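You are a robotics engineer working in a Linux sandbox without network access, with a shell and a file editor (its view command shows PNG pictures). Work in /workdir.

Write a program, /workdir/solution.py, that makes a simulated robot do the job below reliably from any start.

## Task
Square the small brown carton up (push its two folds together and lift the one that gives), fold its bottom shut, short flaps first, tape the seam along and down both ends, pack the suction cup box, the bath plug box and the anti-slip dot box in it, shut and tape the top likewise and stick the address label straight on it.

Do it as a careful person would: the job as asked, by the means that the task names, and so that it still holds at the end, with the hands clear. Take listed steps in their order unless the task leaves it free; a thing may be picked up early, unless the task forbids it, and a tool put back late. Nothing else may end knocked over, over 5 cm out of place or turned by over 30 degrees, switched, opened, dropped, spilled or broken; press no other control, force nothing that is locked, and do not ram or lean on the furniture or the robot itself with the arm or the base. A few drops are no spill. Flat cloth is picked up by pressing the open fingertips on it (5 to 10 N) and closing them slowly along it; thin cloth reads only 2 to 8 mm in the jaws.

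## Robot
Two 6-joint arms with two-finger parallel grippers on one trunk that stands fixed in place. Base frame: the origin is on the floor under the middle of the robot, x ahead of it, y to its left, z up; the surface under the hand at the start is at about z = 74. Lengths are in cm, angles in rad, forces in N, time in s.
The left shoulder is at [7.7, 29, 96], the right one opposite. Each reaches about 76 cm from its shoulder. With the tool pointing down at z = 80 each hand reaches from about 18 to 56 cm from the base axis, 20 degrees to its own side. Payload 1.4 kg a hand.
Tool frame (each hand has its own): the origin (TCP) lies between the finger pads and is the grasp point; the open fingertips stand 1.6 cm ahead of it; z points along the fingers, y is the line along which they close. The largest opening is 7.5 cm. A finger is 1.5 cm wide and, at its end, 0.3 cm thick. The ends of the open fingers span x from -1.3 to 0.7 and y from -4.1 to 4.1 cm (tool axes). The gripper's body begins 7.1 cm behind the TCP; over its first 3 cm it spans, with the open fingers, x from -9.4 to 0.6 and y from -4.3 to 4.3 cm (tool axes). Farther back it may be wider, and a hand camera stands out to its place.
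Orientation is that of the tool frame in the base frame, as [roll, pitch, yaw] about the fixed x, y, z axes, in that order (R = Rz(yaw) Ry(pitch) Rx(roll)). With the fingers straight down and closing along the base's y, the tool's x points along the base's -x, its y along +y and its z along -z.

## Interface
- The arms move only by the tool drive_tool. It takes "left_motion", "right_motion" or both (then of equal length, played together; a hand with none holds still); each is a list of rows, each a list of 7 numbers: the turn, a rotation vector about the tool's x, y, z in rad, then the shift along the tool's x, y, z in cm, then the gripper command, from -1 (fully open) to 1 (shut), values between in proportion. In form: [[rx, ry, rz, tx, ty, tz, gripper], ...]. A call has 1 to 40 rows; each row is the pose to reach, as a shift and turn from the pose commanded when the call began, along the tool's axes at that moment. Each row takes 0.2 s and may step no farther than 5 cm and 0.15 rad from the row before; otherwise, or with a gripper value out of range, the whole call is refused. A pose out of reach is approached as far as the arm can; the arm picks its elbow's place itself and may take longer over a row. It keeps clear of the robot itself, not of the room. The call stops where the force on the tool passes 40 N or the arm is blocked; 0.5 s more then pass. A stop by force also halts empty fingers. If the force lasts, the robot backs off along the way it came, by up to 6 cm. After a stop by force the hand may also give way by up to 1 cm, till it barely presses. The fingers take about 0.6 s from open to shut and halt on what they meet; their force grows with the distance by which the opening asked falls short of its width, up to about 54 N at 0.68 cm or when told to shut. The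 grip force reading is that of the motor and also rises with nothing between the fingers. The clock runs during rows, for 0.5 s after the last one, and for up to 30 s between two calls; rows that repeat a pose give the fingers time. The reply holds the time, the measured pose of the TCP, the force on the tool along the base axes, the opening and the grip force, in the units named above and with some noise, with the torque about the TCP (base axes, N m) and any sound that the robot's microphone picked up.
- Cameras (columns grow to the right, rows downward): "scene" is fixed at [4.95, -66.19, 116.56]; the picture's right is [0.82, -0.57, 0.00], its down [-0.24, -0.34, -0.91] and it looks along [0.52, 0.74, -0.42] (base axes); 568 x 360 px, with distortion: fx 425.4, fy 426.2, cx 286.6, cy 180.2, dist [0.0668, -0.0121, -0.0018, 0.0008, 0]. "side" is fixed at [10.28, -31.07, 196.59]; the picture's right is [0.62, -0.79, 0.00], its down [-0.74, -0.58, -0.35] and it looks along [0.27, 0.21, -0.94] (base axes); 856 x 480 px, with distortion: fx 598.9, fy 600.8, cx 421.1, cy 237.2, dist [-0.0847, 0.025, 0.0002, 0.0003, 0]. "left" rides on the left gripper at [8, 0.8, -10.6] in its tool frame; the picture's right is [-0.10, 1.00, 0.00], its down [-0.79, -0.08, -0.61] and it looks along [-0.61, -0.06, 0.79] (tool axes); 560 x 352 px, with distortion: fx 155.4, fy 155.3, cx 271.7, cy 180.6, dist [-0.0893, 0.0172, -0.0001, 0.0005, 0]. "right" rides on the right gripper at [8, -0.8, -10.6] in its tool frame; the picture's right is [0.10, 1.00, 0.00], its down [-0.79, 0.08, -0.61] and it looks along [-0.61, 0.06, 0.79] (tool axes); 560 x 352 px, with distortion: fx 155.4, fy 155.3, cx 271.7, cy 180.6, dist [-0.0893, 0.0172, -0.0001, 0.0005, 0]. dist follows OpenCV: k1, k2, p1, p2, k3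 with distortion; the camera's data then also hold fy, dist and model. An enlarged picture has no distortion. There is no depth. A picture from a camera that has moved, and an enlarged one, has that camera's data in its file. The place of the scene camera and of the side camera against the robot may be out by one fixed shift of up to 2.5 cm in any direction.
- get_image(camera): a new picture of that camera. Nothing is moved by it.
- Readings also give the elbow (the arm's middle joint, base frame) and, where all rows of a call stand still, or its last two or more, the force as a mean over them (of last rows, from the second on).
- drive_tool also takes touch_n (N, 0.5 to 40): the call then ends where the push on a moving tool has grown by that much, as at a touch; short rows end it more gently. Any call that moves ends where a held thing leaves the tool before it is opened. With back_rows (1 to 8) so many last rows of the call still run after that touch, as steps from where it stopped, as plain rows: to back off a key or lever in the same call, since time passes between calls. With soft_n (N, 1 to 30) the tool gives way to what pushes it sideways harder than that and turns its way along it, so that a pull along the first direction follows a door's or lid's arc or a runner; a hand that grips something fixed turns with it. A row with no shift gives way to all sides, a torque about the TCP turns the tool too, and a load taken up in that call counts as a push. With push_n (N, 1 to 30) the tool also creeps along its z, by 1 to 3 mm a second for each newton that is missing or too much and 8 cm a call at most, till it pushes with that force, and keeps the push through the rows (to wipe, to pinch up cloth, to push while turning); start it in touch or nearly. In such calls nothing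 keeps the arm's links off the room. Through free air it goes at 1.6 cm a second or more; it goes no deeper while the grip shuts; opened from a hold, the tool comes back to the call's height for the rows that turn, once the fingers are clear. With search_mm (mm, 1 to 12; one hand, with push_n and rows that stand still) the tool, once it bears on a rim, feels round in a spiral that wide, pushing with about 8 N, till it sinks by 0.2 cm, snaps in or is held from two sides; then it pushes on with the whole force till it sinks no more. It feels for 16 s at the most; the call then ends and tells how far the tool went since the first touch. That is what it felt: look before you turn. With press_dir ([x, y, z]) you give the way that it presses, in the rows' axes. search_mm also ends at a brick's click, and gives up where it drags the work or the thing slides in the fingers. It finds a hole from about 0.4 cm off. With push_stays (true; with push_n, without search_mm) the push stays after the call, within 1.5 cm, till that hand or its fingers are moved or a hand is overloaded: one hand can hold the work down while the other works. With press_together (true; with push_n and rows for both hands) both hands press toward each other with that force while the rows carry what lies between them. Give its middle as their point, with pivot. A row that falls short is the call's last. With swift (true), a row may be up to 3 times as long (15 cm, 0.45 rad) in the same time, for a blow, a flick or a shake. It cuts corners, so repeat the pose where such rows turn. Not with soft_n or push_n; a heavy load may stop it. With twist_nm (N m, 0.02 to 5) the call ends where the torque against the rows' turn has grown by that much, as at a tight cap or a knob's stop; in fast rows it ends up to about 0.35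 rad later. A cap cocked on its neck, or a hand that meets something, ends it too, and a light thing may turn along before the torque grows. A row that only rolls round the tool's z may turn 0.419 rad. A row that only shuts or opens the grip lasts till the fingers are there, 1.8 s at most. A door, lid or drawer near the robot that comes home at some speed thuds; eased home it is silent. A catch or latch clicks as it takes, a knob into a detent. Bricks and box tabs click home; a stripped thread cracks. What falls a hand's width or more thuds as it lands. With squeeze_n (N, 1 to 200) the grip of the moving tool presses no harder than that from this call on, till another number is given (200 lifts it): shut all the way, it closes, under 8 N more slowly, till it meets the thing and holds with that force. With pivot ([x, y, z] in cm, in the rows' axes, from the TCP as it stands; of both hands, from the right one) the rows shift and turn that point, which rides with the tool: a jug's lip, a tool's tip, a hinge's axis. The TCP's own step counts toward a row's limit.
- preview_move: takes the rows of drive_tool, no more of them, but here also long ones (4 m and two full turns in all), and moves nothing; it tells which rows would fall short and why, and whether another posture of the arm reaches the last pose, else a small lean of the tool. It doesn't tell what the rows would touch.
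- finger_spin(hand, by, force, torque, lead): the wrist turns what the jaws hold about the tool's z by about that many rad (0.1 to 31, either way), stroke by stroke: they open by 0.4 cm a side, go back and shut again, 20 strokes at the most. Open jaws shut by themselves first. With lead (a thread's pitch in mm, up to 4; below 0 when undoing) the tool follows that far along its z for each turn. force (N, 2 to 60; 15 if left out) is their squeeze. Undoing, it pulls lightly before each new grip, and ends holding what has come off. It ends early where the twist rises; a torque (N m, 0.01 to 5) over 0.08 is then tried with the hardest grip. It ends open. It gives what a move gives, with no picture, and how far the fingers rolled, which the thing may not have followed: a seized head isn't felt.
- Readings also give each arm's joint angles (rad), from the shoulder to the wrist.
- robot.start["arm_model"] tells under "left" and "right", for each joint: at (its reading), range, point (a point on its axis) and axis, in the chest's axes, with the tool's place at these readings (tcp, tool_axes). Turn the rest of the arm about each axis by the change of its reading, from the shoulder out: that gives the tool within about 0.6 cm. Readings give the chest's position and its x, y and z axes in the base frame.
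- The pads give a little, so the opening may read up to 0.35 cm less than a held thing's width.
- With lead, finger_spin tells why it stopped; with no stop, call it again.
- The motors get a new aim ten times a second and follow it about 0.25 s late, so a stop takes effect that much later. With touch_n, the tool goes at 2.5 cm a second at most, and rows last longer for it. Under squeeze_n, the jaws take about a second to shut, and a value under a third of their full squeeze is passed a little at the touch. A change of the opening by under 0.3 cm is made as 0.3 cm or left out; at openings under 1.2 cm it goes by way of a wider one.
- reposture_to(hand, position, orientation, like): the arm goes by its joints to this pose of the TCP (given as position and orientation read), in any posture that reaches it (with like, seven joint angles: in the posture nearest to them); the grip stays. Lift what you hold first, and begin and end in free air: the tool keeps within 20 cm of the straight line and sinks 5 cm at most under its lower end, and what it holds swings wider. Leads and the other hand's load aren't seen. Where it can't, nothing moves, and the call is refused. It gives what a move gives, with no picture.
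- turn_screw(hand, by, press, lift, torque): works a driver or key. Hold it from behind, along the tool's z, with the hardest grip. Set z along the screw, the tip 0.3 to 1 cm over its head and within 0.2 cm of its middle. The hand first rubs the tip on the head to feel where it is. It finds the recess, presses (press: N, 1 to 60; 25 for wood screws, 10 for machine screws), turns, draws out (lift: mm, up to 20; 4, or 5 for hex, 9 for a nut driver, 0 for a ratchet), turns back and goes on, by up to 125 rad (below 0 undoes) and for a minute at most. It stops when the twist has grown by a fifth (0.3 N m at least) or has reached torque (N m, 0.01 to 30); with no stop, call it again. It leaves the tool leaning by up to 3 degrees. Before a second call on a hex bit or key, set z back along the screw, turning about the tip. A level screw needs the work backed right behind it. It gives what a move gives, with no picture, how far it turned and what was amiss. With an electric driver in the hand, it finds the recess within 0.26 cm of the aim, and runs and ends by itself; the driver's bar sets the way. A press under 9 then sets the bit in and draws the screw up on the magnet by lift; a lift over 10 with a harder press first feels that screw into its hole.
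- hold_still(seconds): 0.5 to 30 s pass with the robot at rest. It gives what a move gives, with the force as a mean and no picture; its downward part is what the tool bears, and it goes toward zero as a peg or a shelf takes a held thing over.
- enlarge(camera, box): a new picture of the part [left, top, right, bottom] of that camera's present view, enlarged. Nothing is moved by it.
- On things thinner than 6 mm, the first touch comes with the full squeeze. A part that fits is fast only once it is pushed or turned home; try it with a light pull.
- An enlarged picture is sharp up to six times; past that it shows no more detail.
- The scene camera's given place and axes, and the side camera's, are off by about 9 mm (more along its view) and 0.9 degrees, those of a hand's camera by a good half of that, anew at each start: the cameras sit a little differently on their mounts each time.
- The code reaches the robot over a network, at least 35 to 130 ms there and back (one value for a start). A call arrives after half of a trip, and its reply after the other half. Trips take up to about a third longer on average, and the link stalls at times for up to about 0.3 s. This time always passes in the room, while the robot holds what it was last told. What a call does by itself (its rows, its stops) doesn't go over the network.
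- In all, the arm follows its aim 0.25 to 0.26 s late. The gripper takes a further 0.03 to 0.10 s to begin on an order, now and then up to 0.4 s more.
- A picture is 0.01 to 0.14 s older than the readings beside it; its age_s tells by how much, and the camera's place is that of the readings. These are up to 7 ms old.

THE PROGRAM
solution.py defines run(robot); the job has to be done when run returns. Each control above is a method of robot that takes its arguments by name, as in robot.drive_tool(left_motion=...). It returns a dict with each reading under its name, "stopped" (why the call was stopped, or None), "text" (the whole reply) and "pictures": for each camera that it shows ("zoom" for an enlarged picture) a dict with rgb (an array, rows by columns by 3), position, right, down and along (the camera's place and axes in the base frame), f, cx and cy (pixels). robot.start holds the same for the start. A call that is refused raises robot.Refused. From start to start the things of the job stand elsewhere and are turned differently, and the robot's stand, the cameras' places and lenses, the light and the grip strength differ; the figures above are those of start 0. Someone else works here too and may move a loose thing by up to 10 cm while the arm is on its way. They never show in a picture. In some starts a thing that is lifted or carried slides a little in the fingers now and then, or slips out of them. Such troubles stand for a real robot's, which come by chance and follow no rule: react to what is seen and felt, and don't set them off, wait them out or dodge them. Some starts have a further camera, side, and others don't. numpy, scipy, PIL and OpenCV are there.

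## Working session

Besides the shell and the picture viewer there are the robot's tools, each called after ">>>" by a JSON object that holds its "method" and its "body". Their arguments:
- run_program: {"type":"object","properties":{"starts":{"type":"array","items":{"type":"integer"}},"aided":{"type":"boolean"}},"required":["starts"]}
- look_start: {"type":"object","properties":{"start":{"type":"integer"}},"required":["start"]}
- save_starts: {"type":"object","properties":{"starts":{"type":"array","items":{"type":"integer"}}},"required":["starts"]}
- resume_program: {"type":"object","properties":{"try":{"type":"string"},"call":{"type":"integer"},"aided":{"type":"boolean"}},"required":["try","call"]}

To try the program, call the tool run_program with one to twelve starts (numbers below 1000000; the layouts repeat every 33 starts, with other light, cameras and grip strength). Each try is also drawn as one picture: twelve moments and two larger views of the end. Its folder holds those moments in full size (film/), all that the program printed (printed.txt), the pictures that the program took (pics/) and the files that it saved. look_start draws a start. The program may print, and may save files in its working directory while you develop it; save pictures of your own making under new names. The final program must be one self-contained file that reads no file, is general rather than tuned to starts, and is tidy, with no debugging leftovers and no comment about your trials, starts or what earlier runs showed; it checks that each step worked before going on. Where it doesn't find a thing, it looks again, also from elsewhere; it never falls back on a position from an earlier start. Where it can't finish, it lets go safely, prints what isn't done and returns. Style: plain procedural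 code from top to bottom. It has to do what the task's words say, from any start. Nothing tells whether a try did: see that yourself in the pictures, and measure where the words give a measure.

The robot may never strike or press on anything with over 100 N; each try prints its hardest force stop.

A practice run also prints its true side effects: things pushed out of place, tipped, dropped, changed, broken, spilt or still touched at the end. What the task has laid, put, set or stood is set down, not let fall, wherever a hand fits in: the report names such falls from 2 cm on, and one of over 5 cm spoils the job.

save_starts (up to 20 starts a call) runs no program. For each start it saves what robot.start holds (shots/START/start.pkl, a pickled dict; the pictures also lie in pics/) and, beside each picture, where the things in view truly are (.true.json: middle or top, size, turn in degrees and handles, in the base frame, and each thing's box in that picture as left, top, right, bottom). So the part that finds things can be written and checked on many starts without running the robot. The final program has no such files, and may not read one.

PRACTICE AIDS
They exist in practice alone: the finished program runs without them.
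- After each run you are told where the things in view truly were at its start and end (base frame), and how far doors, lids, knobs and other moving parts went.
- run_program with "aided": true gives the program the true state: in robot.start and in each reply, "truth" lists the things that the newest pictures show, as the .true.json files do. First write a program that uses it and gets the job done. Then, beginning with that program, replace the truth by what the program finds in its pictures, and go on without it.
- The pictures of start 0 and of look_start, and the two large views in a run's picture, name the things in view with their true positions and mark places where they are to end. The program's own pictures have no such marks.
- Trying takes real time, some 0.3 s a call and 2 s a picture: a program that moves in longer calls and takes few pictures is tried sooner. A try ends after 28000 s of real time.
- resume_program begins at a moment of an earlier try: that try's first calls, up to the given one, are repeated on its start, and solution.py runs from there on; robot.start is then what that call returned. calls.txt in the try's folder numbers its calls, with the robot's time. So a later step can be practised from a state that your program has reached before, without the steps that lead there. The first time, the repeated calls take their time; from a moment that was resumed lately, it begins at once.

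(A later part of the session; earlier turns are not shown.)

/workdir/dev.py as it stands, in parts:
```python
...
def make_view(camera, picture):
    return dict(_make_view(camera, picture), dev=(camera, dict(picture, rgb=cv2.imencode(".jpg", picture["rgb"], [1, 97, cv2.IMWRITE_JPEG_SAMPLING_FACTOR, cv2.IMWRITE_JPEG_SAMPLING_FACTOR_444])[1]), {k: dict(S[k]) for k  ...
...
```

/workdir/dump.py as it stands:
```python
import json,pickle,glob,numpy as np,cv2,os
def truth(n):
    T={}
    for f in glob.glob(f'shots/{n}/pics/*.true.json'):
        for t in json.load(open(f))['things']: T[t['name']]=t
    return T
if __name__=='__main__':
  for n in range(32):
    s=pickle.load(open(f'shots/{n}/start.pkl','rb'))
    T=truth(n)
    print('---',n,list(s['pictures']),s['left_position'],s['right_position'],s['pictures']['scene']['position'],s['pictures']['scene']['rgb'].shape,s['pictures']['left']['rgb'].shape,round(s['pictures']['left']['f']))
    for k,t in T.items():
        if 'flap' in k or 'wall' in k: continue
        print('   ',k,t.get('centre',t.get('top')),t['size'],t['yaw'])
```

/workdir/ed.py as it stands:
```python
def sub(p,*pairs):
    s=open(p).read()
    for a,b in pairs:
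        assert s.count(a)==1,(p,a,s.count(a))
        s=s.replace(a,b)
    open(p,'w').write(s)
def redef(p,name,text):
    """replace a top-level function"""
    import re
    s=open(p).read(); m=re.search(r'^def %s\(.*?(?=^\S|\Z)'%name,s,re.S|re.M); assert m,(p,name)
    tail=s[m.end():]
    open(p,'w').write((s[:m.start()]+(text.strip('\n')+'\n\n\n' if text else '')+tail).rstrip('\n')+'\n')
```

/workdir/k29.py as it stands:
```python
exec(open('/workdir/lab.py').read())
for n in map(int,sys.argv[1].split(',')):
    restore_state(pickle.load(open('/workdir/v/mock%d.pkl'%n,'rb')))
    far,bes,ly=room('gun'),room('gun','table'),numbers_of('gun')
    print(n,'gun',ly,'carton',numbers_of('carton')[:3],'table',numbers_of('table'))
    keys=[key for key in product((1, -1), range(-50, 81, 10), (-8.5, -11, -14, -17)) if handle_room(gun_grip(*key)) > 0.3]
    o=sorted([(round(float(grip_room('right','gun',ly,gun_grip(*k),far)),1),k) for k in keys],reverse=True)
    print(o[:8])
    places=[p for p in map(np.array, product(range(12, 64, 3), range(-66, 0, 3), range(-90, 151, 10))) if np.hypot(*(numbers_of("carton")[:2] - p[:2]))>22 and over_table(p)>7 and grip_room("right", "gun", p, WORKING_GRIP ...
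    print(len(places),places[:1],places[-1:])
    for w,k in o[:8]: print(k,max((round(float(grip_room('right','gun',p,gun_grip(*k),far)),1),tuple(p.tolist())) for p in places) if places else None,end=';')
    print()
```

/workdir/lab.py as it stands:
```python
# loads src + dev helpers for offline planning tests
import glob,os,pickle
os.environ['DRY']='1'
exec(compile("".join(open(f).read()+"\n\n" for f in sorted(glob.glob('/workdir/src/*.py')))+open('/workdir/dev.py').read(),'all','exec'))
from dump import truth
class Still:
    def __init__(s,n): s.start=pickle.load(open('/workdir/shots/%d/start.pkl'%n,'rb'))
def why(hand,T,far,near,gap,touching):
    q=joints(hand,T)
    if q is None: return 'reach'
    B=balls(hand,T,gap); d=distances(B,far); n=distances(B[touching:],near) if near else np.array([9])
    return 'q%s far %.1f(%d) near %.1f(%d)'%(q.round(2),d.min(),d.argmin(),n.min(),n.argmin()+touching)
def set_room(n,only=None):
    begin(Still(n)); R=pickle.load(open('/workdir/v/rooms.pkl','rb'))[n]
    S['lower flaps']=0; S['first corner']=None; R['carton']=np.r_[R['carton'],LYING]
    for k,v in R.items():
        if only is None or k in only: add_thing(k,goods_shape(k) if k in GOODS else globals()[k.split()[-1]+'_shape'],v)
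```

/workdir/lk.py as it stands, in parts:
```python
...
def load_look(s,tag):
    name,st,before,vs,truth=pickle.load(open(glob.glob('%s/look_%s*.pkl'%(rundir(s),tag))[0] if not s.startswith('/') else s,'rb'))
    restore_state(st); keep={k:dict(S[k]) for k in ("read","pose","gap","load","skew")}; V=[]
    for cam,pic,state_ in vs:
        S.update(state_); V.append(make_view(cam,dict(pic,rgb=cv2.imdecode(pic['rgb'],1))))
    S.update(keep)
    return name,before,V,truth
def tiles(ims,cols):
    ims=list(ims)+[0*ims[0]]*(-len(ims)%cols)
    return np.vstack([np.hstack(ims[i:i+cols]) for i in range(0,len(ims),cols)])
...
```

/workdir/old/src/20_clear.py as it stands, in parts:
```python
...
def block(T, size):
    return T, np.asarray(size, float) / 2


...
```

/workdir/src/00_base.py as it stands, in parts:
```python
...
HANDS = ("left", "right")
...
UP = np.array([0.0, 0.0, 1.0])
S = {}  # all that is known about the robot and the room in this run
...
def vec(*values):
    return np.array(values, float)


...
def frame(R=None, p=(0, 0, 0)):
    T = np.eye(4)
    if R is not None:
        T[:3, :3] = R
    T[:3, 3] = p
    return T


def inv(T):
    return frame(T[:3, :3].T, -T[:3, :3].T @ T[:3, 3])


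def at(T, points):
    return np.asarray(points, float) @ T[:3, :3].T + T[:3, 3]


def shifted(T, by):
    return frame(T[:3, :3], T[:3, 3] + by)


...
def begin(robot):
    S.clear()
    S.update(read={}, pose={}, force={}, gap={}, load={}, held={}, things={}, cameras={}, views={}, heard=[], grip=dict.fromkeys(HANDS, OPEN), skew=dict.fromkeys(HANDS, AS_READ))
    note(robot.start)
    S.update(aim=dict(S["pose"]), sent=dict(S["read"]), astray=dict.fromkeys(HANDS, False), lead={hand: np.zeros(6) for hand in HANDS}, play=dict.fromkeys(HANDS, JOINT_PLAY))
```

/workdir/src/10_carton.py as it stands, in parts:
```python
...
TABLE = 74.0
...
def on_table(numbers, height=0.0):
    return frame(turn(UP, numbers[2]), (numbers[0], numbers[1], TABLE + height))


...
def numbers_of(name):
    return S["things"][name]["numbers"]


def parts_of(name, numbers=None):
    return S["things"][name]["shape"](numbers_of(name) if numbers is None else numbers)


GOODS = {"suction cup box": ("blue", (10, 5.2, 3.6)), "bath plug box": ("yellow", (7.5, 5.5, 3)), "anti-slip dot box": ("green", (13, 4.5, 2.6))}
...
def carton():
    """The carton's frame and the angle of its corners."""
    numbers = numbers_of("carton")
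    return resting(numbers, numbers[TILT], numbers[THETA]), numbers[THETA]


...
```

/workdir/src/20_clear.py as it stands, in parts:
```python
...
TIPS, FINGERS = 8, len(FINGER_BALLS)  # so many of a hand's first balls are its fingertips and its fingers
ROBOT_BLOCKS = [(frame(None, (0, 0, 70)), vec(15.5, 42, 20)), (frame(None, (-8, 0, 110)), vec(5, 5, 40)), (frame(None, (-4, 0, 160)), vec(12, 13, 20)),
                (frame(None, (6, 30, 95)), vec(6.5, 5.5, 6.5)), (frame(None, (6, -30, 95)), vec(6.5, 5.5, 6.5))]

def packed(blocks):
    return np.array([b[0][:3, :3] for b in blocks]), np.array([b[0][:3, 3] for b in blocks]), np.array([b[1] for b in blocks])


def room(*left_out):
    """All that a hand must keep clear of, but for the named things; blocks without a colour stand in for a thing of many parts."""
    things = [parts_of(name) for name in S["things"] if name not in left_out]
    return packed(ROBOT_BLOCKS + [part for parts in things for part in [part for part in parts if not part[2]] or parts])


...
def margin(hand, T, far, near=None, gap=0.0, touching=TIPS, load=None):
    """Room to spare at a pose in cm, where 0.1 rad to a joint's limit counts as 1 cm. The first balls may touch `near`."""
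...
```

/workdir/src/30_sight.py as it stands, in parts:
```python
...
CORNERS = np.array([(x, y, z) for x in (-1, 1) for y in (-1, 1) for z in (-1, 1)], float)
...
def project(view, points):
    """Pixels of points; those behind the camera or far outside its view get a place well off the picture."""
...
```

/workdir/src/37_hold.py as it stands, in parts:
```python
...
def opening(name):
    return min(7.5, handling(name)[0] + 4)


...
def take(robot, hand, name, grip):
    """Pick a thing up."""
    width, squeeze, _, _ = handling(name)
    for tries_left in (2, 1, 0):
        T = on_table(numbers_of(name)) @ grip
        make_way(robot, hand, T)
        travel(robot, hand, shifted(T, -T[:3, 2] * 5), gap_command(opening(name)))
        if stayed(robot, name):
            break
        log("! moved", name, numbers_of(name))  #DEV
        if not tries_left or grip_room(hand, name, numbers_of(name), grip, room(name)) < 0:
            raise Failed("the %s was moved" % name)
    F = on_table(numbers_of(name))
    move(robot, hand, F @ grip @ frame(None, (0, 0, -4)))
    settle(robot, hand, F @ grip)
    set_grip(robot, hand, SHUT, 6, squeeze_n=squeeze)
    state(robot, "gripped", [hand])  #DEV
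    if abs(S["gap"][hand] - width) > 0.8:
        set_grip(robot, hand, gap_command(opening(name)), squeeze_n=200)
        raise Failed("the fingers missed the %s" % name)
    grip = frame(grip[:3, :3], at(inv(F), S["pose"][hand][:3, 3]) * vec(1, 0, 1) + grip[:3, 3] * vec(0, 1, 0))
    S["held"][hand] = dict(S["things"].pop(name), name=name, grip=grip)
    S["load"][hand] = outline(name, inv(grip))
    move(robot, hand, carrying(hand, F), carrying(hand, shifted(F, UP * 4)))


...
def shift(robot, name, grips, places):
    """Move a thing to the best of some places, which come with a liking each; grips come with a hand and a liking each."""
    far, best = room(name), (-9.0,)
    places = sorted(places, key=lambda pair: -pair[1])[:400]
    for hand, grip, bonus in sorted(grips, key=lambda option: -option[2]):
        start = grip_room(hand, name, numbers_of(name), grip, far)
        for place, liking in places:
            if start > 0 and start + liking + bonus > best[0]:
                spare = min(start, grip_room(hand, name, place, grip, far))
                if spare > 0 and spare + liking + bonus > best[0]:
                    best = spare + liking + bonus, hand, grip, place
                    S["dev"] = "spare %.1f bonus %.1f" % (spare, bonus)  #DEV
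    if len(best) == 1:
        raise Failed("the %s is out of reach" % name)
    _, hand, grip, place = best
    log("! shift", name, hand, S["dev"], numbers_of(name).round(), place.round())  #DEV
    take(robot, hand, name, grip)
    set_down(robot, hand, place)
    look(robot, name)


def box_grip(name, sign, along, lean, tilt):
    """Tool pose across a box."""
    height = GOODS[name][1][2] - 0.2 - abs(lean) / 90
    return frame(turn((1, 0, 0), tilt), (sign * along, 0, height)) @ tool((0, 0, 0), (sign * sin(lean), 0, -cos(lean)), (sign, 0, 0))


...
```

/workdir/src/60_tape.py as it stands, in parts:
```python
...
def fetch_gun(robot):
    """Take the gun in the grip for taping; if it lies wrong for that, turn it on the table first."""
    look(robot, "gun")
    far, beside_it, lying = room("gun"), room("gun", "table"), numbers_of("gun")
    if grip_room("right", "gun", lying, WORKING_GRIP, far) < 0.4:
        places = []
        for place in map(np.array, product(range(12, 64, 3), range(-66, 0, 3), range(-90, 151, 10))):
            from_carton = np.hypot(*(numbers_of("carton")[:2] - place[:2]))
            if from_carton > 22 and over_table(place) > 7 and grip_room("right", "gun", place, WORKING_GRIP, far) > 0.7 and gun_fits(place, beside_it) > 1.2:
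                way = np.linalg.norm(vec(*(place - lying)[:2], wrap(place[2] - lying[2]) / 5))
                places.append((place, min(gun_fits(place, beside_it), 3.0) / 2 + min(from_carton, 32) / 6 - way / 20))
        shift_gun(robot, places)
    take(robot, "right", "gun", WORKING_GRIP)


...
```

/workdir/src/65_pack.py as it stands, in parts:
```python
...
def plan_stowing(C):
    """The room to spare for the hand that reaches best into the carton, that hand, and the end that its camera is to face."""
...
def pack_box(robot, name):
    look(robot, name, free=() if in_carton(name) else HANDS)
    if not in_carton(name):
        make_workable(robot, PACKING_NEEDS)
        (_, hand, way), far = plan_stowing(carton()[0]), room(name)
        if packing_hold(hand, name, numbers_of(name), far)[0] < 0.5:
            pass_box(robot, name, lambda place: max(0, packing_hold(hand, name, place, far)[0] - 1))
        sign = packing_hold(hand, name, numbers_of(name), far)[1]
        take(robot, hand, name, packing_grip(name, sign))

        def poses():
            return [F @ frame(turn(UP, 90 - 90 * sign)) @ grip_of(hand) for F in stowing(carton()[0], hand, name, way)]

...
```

View /workdir/v/m.jpg

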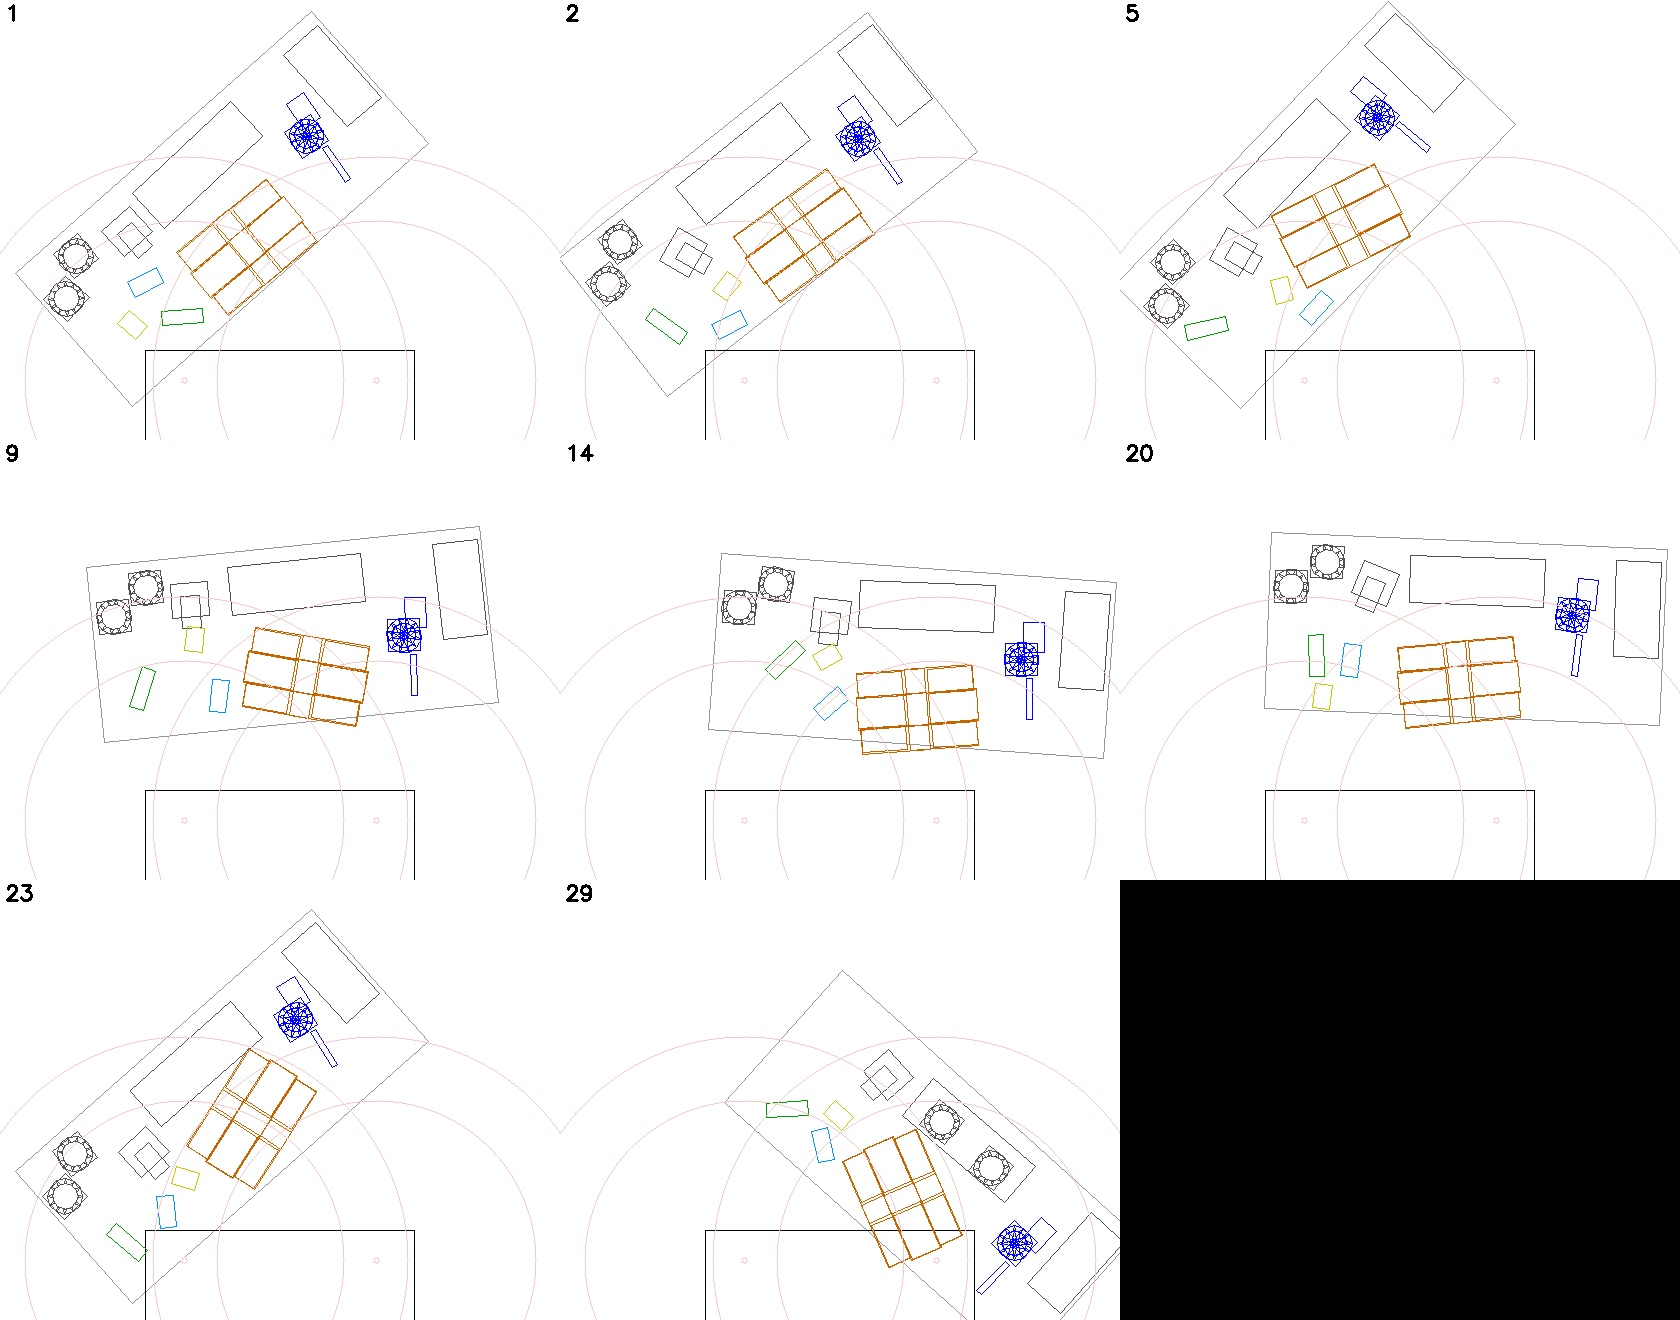

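```bash
cd /workdir && export OMP_NUM_THREADS=1 && grep -n "grip_room\|room(name)\|room(\"gun\")" src/*.py | cut -c1-170 && cat > e1.py <<'EOF'
from ed import *
redef('src/20_clear.py','room','''def room(*left_out, more=()):
    """All that a hand must keep clear of, but for the named things; blocks without a colour stand in for a thing of many parts."""
    things = [parts_of(name) for name in S["things"] if name not in left_out]
    return packed([*ROBOT_BLOCKS, *more] + [part for parts in things for part in [part for part in parts if not part[2]] or parts])
''')
redef('src/37_hold.py','grip_room','''def around(name):
    """The room round a thing that is to be gripped; the fingers may come close to the table."""
    return room(name, "table", more=[block(frame(None, (0, 0, TABLE - 11)), (300, 300, 20))])


def grip_room(hand, name, place, grip, far):
    """The room to spare for taking a thing from a place or setting it down there."""
    T, spare = on_table(place) @ grip, 2.0
    for by in (0, -5 * T[:3, 2], 5 * UP, -3 * T[:3, 2], -1.5 * T[:3, 2]):
        spare = min(spare, margin(hand, shifted(T, by), far, None, opening(name))) if spare > 0 else spare
    return spare
''')
sub('src/37_hold.py',('grip, room(name)) < 0','grip, around(name)) < 0'),('far, best = room(name), (-9.0,)','far, best = around(name), (-9.0,)'))
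sub('src/60_tape.py',('far, beside_it, lying = room("gun"),','far, beside_it, lying = around("gun"),'))
sub('src/65_pack.py',('plan_stowing(carton()[0]), room(name)','plan_stowing(carton()[0]), around(name)'))
EOF
python e1.py && cat > k30.py <<'EOF'
exec(open('/workdir/lab.py').read())
for n in range(32):
    set_room(n); del S['things']['carton']; o=[]
    for name in GOODS:
        far=around(name); r=[]
        for alongs in ((0,),(-2,2)):
            r.append(max((round(float(min(1,grip_room(h,name,numbers_of(name),box_grip(name,s,a,l,t),far))),1),-abs(t),h[0],s,a,l) for h,s,a,l,t in product(HANDS,(1,-1),alongs,(0,15,-15,30,-30,-45,-60),(0,15,-15,25,-25))))
        if r[0][0]<1 or r[0][1]<0: o.append((name[:4],*r))
    if o: print(n,*o)
EOF
python k30.py
```

```text
src/37_hold.py:22:def grip_room(hand, name, place, grip, far):
src/37_hold.py:46:        if not tries_left or grip_room(hand, name, numbers_of(name), grip, room(name)) < 0:
src/37_hold.py:106:    far, best = room(name), (-9.0,)
src/37_hold.py:109:        start = grip_room(hand, name, numbers_of(name), grip, far)
src/37_hold.py:112:                spare = min(start, grip_room(hand, name, place, grip, far))
src/60_tape.py:52:    far, beside_it, lying = room("gun"), room("gun", "table"), numbers_of("gun")
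src/60_tape.py:53:    if grip_room("right", "gun", lying, WORKING_GRIP, far) < 0.4:
src/60_tape.py:57:            if from_carton > 22 and over_table(place) > 7 and grip_room("right", "gun", place, WORKING_GRIP, far) > 0.7 and gun_fits(place, beside_it) >
src/65_pack.py:37:    return max((grip_room(hand, name, place, packing_grip(name, sign), far), sign) for sign in (1, -1))
src/65_pack.py:82:        (_, hand, way), far = plan_stowing(carton()[0]), room(name)
11 ('bath', (1.0, -15, 'r', 1, 0, 0), (1.0, -15, 'r', 1, 2, 15))
12 ('bath', (0.9, 0, 'r', 1, 0, -30), (1.0, 0, 'r', 1, 2, -15))
14 ('bath', (0.7, -25, 'r', -1, 0, 0), (0.9, -15, 'l', 1, 2, -30))
17 ('bath', (0.4, -25, 'l', -1, 0, 0), (1.0, 0, 'r', 1, 2, -45))
23 ('suct', (-0.9, -15, 'l', 1, 0, 30), (-0.0, 0, 'l', 1, -2, 15))
24 ('bath', (0.9, -15, 'r', -1, 0, -45), (1.0, -15, 'l', 1, 2, 0))
28 ('bath', (0.9, -15, 'r', -1, 0, -45), (1.0, 0, 'r', -1, 2, -45))
29 ('bath', (0.9, 0, 'r', -1, 0, -45), (1.0, 0, 'r', -1, 2, -45))
31 ('bath', (1.0, -15, 'l', 1, 0, 15), (1.0, -15, 'l', 1, 2, 15))
```

```bash
cd /workdir && export OMP_NUM_THREADS=1 && sed -n '/^def make_view/,/^def arms_in/p' src/30_sight.py | head -70; ls runs | tail -14 | head -3; ls runs/073_start209 | head -40 | tr '\n' ' '; ls runs/073_start209/film
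```

```text
def make_view(camera, picture):
    """A picture with its white balanced, its camera's data and the arms as they stood."""
    rgb = cv2.GaussianBlur(np.asarray(picture["rgb"], np.float32), (0, 0), 0.7)
    some = rgb[::4, ::4].reshape(-1, 3)
    greys = some[(np.ptp(np.log(some + 8), axis=1) < 0.3) & (some.max(axis=1) < 250)]
    white = np.median(greys[greys.sum(axis=1) >= np.percentile(greys.sum(axis=1), 65)], axis=0) if len(greys) else vec(140, 140, 140)
    axes = Rotation.from_matrix(np.column_stack([picture[axis] for axis in ("right", "down", "along")])).as_matrix()
    view = dict(camera=camera, rgb=painted_over((rgb / white).astype(np.float32)), mount=frame(axes, picture["position"]), numbers=np.zeros(6),
                focus=vec(picture["f"], picture.get("fy", picture["f"])), middle=vec(picture["cx"], picture["cy"]),
                lens=np.asarray(picture.get("dist", np.zeros(5)), float))
    if camera in HANDS:
        view.update(mount=inv(S["read"][camera]) @ view["mount"], joints=joints(camera, S["read"][camera], AS_READ))
    S["cameras"].setdefault(camera, dict(numbers=np.zeros(15 if camera in HANDS else 6), seat=np.zeros(3)))
    view["T"] = camera_pose(view)
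    view["hidden"] = arms_in(view)
    return view


def nudge(numbers):
    """The pose for a turn in degrees and a shift."""
    return frame(cv2.Rodrigues(np.radians(numbers[:3]))[0], numbers[3:6])


def camera_pose(view, numbers=None):
    """A camera's numbers are the error of its mount and, for a hand's camera, its arm's joint offsets and shift."""
    camera = S["cameras"][view["camera"]]
    numbers = camera["numbers"] if numbers is None else numbers
    T = view["mount"] @ frame(None, camera["seat"]) @ nudge(numbers) @ nudge(view["numbers"])
    if view["camera"] in HANDS:
        return arm_chain(view["camera"], view["joints"], skew_for(view["camera"], numbers[6:12], numbers[12:]))[0] @ T
    return T


def project(view, points):
    """Pixels of points; those behind the camera or far outside its view get a place well off the picture."""
    d = at(inv(view["T"]), points)
    depth = np.maximum(d[..., 2], 1e-3)
    x, y = d[..., 0] / depth, d[..., 1] / depth
    k1, k2, p1, p2, k3 = view["lens"]
    r = np.minimum(x * x + y * y, 9.0)
    scale = 1 + r * (k1 + r * (k2 + r * k3)) if view["camera"] in HANDS else 1 + np.minimum(r, 1) * (k1 + np.minimum(r, 1) * k2)
    bent = np.stack([x * scale + 2 * p1 * x * y + p2 * (r + 2 * x * x), y * scale + p1 * (r + 2 * y * y) + 2 * p2 * x * y], axis=-1)
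    return np.clip(bent * view["focus"] + view["middle"], -5e3, 5e3)


def arms_in(view):
071_start183
072_start0
073_start209
calls.txt ck_ready0.pkl ck_ready90.pkl ck_s0.pkl ck_s1.pkl ck_s10.pkl ck_s11.pkl ck_s12.pkl ck_s13.pkl ck_s14.pkl ck_s15.pkl ck_s2.pkl ck_s3.pkl ck_s4.pkl ck_s5.pkl ck_s6.pkl ck_s7.pkl ck_s8.pkl ck_s9.pkl film film.png log.txt look_023_surv.pkl look_026_cart.pkl look_026_suct.pkl look_031_suct.pkl look_039_cart.pkl look_039_suct.pkl look_044_suct.pkl look_058_bath.pkl look_058_suct.pkl look_063_bath.pkl look_075_bath.pkl look_082_cart.pkl look_087_cart.pkl look_094_cart.pkl look_105_cart.pkl look_117_cart.pkl look_122_cart.pkl look_131_cart.pkl 00_0s.png
01_185s.png
02_347s.png
03_562s.png
04_754s.png
05_882s.png
06_940s.png
07_1025s.png
08_1143s.png
09_1245s.png
10_1260s.png
11_1326s.png
```

```bash
cd /workdir && export OMP_NUM_THREADS=1 && cat > k31.py <<'EOF'
exec(open('/workdir/lab.py').read())
# which starts' scene cameras see the base?
ims=[]
for n in range(32):
    r=Still(n); begin(r); p=r.start['pictures']['scene']
    v=make_view('scene',p); P=np.array([(15.5,y,z) for y in (-42,-20,0,20,42) for z in (80,90)]); u=project(v,P); h,w=p['rgb'].shape[:2]
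    ins=((u>0).all(1)&(u[:,0]<w)&(u[:,1]<h)).sum()
    print(n,np.round(p['position']),ins,end=' | ')
    if n in map(int,sys.argv[1].split(',')):
        k=840/w; im=cv2.resize(p['rgb'][:,:,::-1],(840,int(h*k)))
        for T,hh in ROBOT_BLOCKS[:1]:
            C=at(T,CORNERS*hh)
            for i in range(8):
                for j in range(i):
                    if (CORNERS[i]!=CORNERS[j]).sum()==1:
                        L=np.linspace(C[i],C[j],40); L=L[at(inv(v['T']),L)[:,2]>3]
                        if len(L)>1: cv2.polylines(im,[(project(v,L)*k).astype(np.int32)],False,(0,0,255),1)
        ims.append(cv2.copyMakeBorder(im,0,max(0,540-im.shape[0]),0,0,0)[:540])
cv2.imwrite('v/m.jpg',np.vstack([np.hstack(ims[i:i+2]) for i in range(0,len(ims),2)]))
EOF
python k31.py 23,29,11,2
```

```text
0 [  5. -66. 117.] 9 | 1 [ 39.  -9. 169.] 6 | 2 [ 44. -60. 107.] 6 | 3 [ 10. -71. 111.] 9 | 4 [ -2. -61. 104.] 7 | 5 [ 38. -60. 107.] 6 | 6 [ -4. -99. 118.] 10 | 7 [-36. -82. 136.] 10 | 8 [ -1. -62. 121.] 6 | 9 [ 18.   2. 205.] 10 | 10 [  3. -65. 110.] 7 | 11 [ -3. -84. 107.] 10 | 12 [  13. -115.  119.] 10 | 13 [ 65. -16. 173.] 9 | 14 [ -13. -107.  133.] 10 | 15 [ 55.   4. 174.] 10 | 16 [ 54.   6. 175.] 10 | 17 [   3. -115.  111.] 10 | 18 [  5. -63. 109.] 8 | 19 [ 63.  17. 170.] 10 | 20 [  2. -71. 108.] 7 | 21 [   3. -101.  133.] 10 | 22 [ -2. -67. 104.] 7 | 23 [ 89. -83. 123.] 8 | 24 [  -2. -104.  132.] 10 | 25 [ 59.   5. 171.] 10 | 26 [ -2.  21. 199.] 8 | 27 [  4. -70. 117.] 9 | 28 [ -2. -74. 111.] 7 | 29 [  2. -77. 122.] 10 | 30 [-14. -93. 130.] 10 | 31 [ 58. -16. 173.] 7 | 
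```

View /workdir/v/m.jpg

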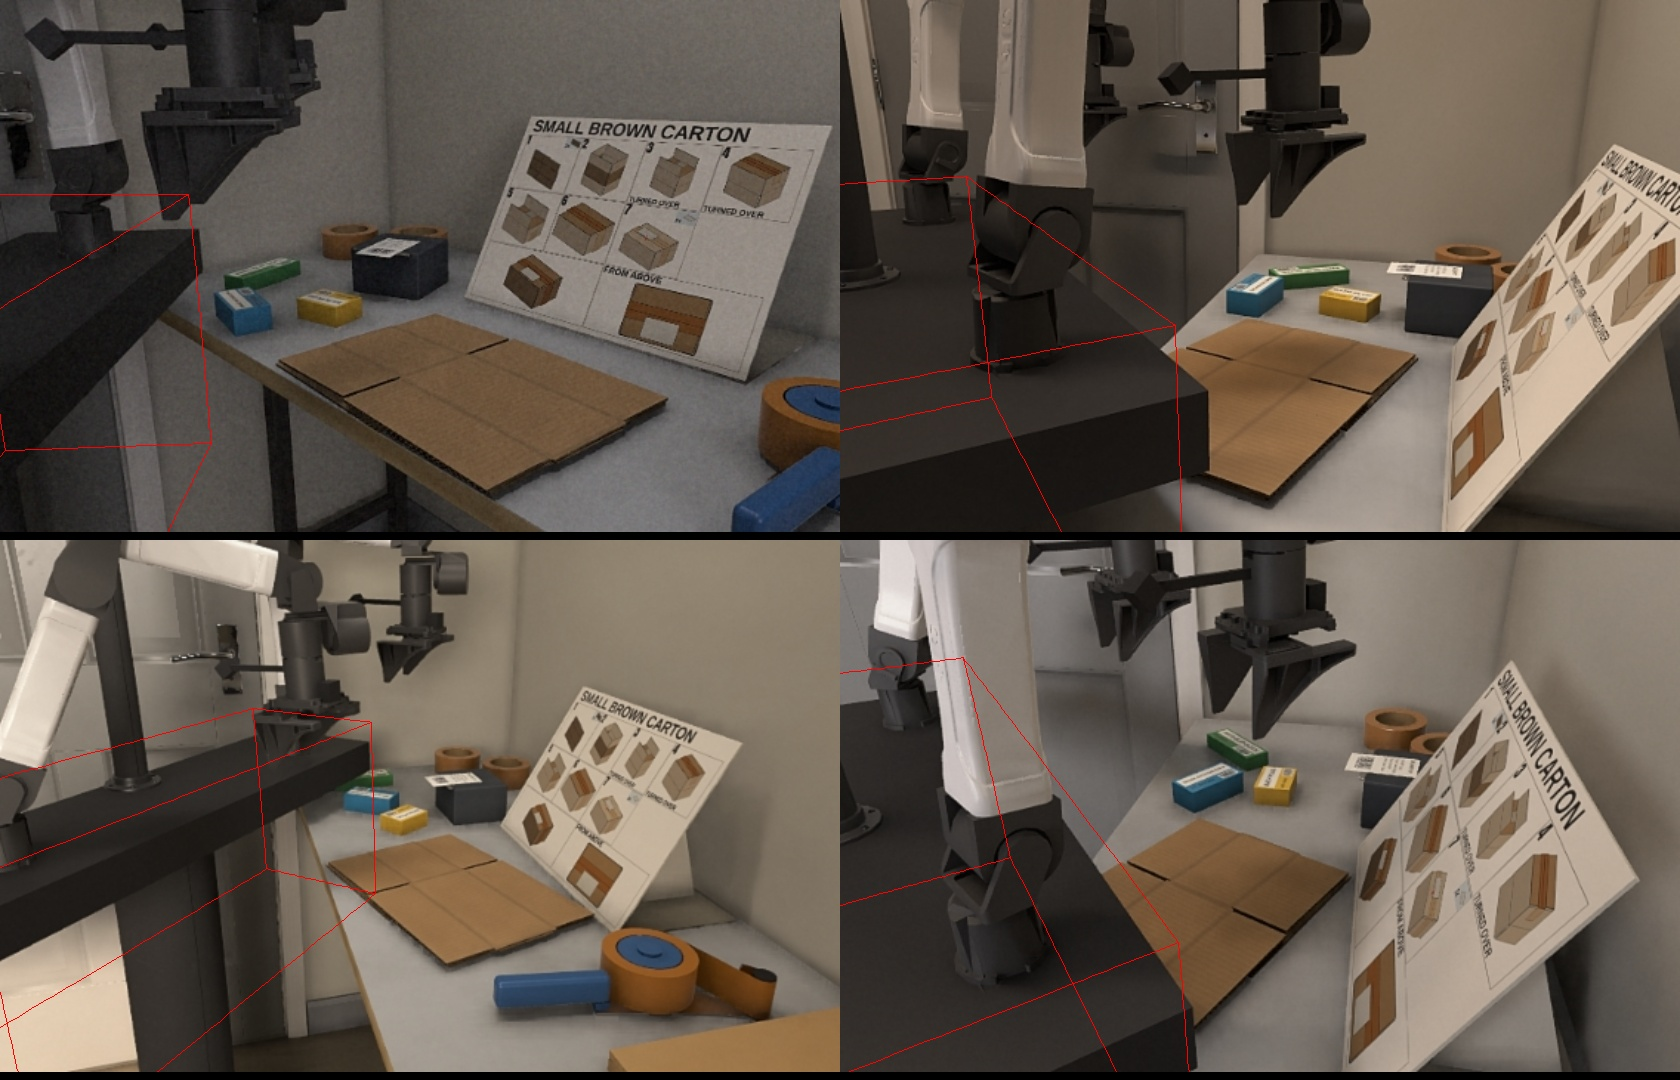

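```bash
cd /workdir && export OMP_NUM_THREADS=1 && cat > k32.py <<'EOF'
exec(open('/workdir/lab.py').read())
obs=[(11,-1,0,(367,393)),(29,-1,0,(352,470)),(11,-1,1,(370,472)),(2,1,0,(198,230)),(23,1,0,(368,200)),(2,1,1,(202,270)),(23,1,1,(369,232))]
V={}
for n in (2,11,23,29):
    r=Still(n); begin(r); p=r.start['pictures']['scene']; V[n]=make_view('scene',p),840/p['rgb'].shape[1]
f=lambda a: np.concatenate([project(V[n][0],vec(a[0],s*a[1],a[2+b]))*V[n][1]-u for n,s,b,u in obs])
r=least_squares(f,[16,42,87,81]); print(r.x,r.fun.round())
EOF
python k32.py
```

```text
[16.3  43.65 85.   79.05] [ -9.   6.  10.  -7. -10.   3.   3.  -4.  11.   4.   2.  -5.  11.  -1.]
```

```bash
cd /workdir && export OMP_NUM_THREADS=1 && cat lk.py && grep -n "def keep_look" -A14 dev.py
```

```text
# python lk.py RUN/START NNN_name [..] : redraw saved looks -> v/lk.jpg ; also importable helpers (exec)
exec(open('/workdir/see.py').read())
import sys
def rundir(s):
    r,n=s.split('/'); return '/workdir/runs/%03d_start%s'%(int(r),n)
def load_look(s,tag):
    name,st,before,vs,truth=pickle.load(open(glob.glob('%s/look_%s*.pkl'%(rundir(s),tag))[0] if not s.startswith('/') else s,'rb'))
    restore_state(st); keep={k:dict(S[k]) for k in ("read","pose","gap","load","skew")}; V=[]
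    for cam,pic,state_ in vs:
        S.update(state_); V.append(make_view(cam,dict(pic,rgb=cv2.imdecode(pic['rgb'],1))))
    S.update(keep)
    return name,before,V,truth
def tiles(ims,cols):
    ims=list(ims)+[0*ims[0]]*(-len(ims)%cols)
    return np.vstack([np.hstack(ims[i:i+cols]) for i in range(0,len(ims),cols)])
if __name__=='__main__' and sys.argv[0].endswith('lk.py'):
    ims=[]
    for a in sys.argv[1:]:
        s,tag=a.split(':'); name,before,V,truth=load_look(s,tag)
        print(a,name,[v['camera'] for v in V])
        m,r=middle_of(name)
        ims+=[crop(v,draw(v,[name]),m,r*1.5+2) for v in V[:4]]
    cv2.imwrite('/workdir/v/lk.jpg',tiles(ims,4))
204:def keep_look(robot, name, views, before=None, found=()):
205-    for k in ([name] if name != "survey" else ("carton", "gun", "feeder", *GOODS)):
206-        t = S["things"][k]; n = len(_LOG); true = true_place(robot, k) if robot.truth else None
207-        if k == "carton" and true is not None: del _LOG[n:]
208-        d = None if true is None else t["numbers"] - true
209-        if d is not None: d[2] = wrap(d[2], 180)
210-        moved = isinstance(before, dict) and np.abs((t["numbers"] - before["numbers"])[:8] / vec(1, 1, 4, 4, 8, 8, 8, 8)[:len(t["numbers"])]).max() > 1
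211-        if moved or not isinstance(before, dict) or not well_seen(k) or len(found) > 1 or (d is not None and np.abs(d[:8] / vec(.8, .8, 3, 4, 10, 10, 16, 16)[:len(d)]).max() > 1):
212-            log("#%d see" % robot.n, k[:7], t["numbers"][:2].round(1), t["numbers"][2:].round(1 if k == "in hand" else 0), *(() if d is None else ("err", d[:2].round(1), d[2:8].round().astype(int))), "s%.0f n%d d%.2f" % (100 * t["share"], t["count"], t["doubt"][:2].max()), *([[int(100 * quality(f)) for f in found]] * (len(found) > 1)))
213-    if not DRY:
214-        pickle.dump((name, plain_state(), before if isinstance(before, (str, type(None))) else before["numbers"], [v["dev"] for v in views], robot.truth), open("look_%03d_%s.pkl" % (robot.n, name[:4]), "wb"))
215-
216-
217-_make_view = make_view
218-def make_view(camera, picture):
```

```bash
cd /workdir && export OMP_NUM_THREADS=1 && cat > k33.py <<'EOF'
exec(open('/workdir/lk.py').read())
ims=[]
for s in sys.argv[1:]:
    name,before,V,truth=load_look(s,'0*_surv')
    for v in V:
      for sg in (1,-1):
        c=vec(16,sg*42.5,83); u=project(v,c); h,w=v['rgb'].shape[:2]; d=np.linalg.norm(c-v['T'][:3,3]); px=v['focus'][0]/d
        if v['camera'] not in HANDS and v not in [] and px>5 and 30<u[0]<w-30 and 30<u[1]<h-30 and not any(v is x for x in V[:4]):
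            k=28/px; M=np.float32([[k,0,140-k*u[0]],[0,k,170-k*u[1]]]); im=cv2.warpAffine((np.clip(v['rgb'][:,:,::-1],0,1.3)**.5*220).astype(np.uint8),M,(280,340))
            for z in (80,86):
                cv2.polylines(im,[((project(v,np.array([(10,sg*42.5,z),(16,sg*42.5,z),(16,sg*36,z)]))-u)*k+(140,170)).astype(np.int32)],False,(0,0,255),1)
            ims.append(im); print(s,v['camera'],sg,v['T'][:3,3].round())
cv2.imwrite('v/m.jpg',tiles(ims[:10],5))
EOF
python k33.py 73/209 73/212 73/219 73/220 73/225 73/226 73/228 72/0
```

```text
73/209 side -1 [ 14. -73. 191.]
73/212 scene -1 [-15. -69. 123.]
73/212 side -1 [ 19.   2. 171.]
73/226 scene -1 [ 20. -82. 121.]Traceback (most recent call last):
  File "/workdir/k33.py", line 4, in <module>
    name,before,V,truth=load_look(s,'0*_surv')
                        ~~~~~~~~~^^^^^^^^^^^^^
  File "<string>", line 7, in load_look
IndexError: list index out of range
```

View /workdir/v/m.jpg

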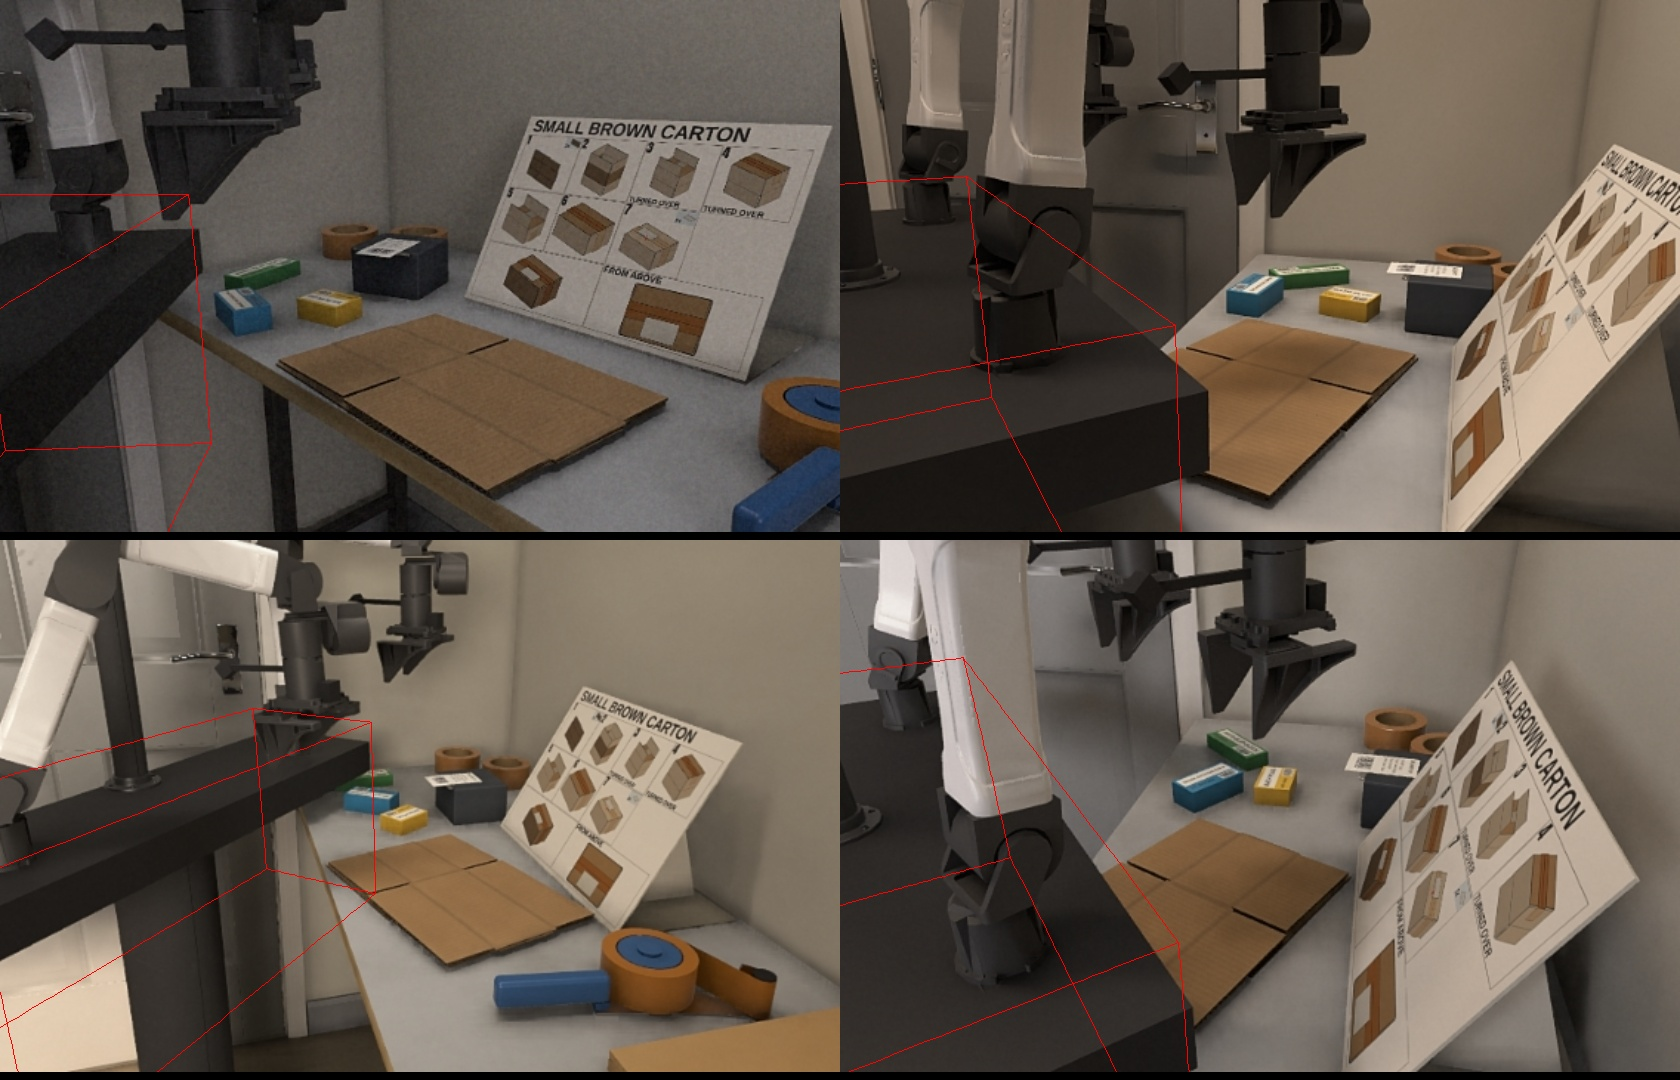

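```bash
cd /workdir && export OMP_NUM_THREADS=1 && python k33.py 73/209 73/212 73/226 71/183 71/179 71/177 71/168 71/169 71/171 71/172 71/173 2>&1 | tail -12
```

```text
73/209 side -1 [ 14. -73. 191.]
73/212 scene -1 [-15. -69. 123.]
73/212 side -1 [ 19.   2. 171.]
73/226 scene -1 [ 20. -82. 121.]
```

View /workdir/v/m.jpg

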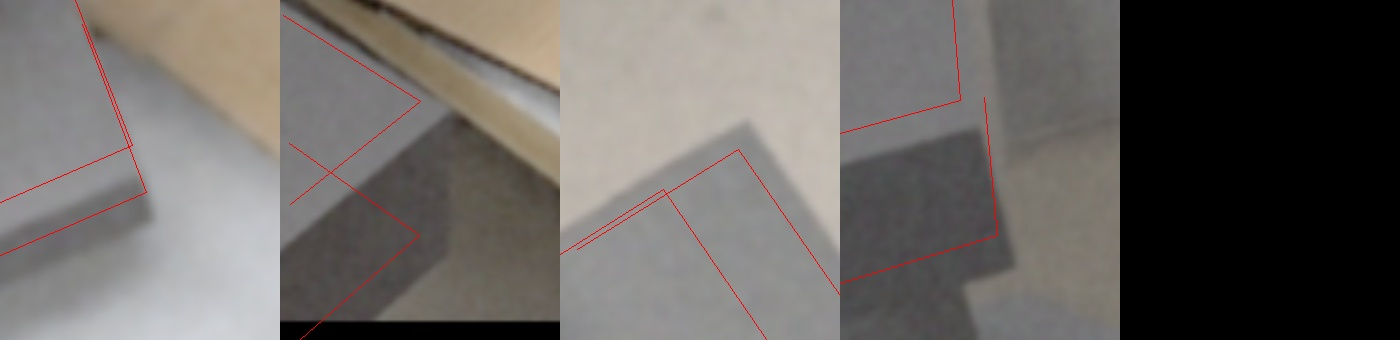

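```bash
cd /workdir && export OMP_NUM_THREADS=1 && grep -n "ROBOT_BLOCKS" src/*.py | cut -c1-200 && cat > e1.py <<'EOF'
from ed import *
s=open('src/20_clear.py').read()
i=s.index('ROBOT_BLOCKS = ['); j=s.index('\n\n\ndef packed')
s=s[:i]+'''ROBOT_BLOCKS = [block(frame(None, middle), size) for middle, size in (  # the slab, its column, the mast and its head, the shoulders
    ((0, 0, 82.9), (32.8, 87, 6.6)), ((0, 0, 60), (22, 22, 40)), ((-8, 0, 120), (10, 10, 70)), ((-4, 0, 160), (24, 26, 40)),
    ((6, 30, 93.5), (13, 11, 16)), ((6, -30, 93.5), (13, 11, 16)))]'''+s[j:]
open('src/20_clear.py','w').write(s)
EOF
python e1.py; sed -i "s/far,bes,ly=room('gun')/far,bes,ly=around('gun')/" k29.py; python k29.py 29,1,2,23 2>&1 | sed 's/np.float64//g; s/array//g' | cut -c1-700
```

```text
src/20_clear.py:16:ROBOT_BLOCKS = [(frame(None, (0, 0, 70)), vec(15.5, 42, 20)), (frame(None, (-8, 0, 110)), vec(5, 5, 40)), (frame(None, (-4, 0, 160)), vec(12, 13, 20)),
src/20_clear.py:27:    return packed([*ROBOT_BLOCKS, *more] + [part for parts in things for part in [part for part in parts if not part[2]] or parts])
29 gun [ 11.44 -54.56 -43.88] carton [40. -6. 52.] table [ 34.76 -28.28 -41.88]
[(-0.1, (-1, -40, -17)), (-0.6, (-1, -30, -17)), (-0.6, (-1, -50, -17)), (-0.7, (-1, 0, -14)), (-1.2, (-1, -20, -17)), (-1.4, (-1, 50, -8.5)), (-1.8, (-1, -10, -17)), (-2.0, (-1, 60, -8.5))]
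52 [([ 12, -57, -30])] [([ 33, -27,  50])]
(-1, -40, -17) (1.1, (33, -27, 50));(-1, -30, -17) (1.8, (30, -27, 60));(-1, -50, -17) (-0.6, (33, -27, 50));(-1, 0, -14) (1.8, (33, -27, 50));(-1, -20, -17) (1.7, (33, -27, 50));(-1, 50, -8.5) (2.0, (18, -57, -20));(-1, -10, -17) (1.8, (33, -27, 50));(-1, 60, -8.5) (-0.5, (33, -27, 50));
1 gun [82.4 -8.3 35.3] carton [48.  6. 64.] table [59.71 18.11 41.52]
[(2.0, (-1, 50, -17)), (-0.5, (-1, 60, -11)), (-0.5, (-1, 60, -14)), (-0.5, (-1, 60, -17)), (-2.4, (-1, 50, -14)), (-2.8, (-1, 70, -8.5)), (-2.9, (-1, 70, -11)), (-2.9, (-1, 70, -14))]
0 [] []
(-1, 50, -17) None;(-1, 60, -11) None;(-1, 60, -14) None;(-1, 60, -17) None;(-1, 50, -14) None;(-1, 70, -8.5) None;(-1, 70, -11) None;(-1, 70, -14) None;
2 gun [81.55 -5.68 35.47] carton [48. 10. 64.] table [61.   22.63 38.39]
[(2.0, (-1, 50, -17)), (0.8, (-1, 50, -14)), (-0.5, (-1, 60, -11)), (-0.5, (-1, 60, -14)), (-0.5, (-1, 60, -17)), (-2.9, (-1, 70, -8.5)), (-2.9, (-1, 70, -11)), (-2.9, (-1, 70, -14))]
0 [] []
(-1, 50, -17) None;(-1, 50, -14) None;(-1, 60, -11) None;(-1, 60, -14) None;(-1, 60, -17) None;(-1, 70, -8.5) None;(-1, 70, -11) None;(-1, 70, -14) None;
23 gun [ 60. -15.  70.] carton [40. 14.  4.] table [54.26 18.16 41.5 ]
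[(2.0, (-1, 50, -8.5)), (2.0, (-1, 50, -11)), (2.0, (-1, 50, -14)), (2.0, (-1, 50, -17)), (1.9, (-1, 40, -8.5)), (1.9, (-1, 40, -11)), (1.9, (-1, 40, -14)), (1.9, (-1, 40, -17))]
40 [([51, -6, 80])] [([ 63, -12, -40])]
(-1, 50, -8.5) (2.0, (63, -21, -50));(-1, 50, -11) (2.0, (60, -12, 70));(-1, 50, -14) (2.0, (60, -12, 70));(-1, 50, -17) (2.0, (60, -12, 70));(-1, 40, -8.5) (1.9, (63, -21, -50));(-1, 40, -11) (1.9, (63, -21, -50));(-1, 40, -14) (1.9, (60, -12, 70));(-1, 40, -17) (1.9, (60, -12, 70));
```

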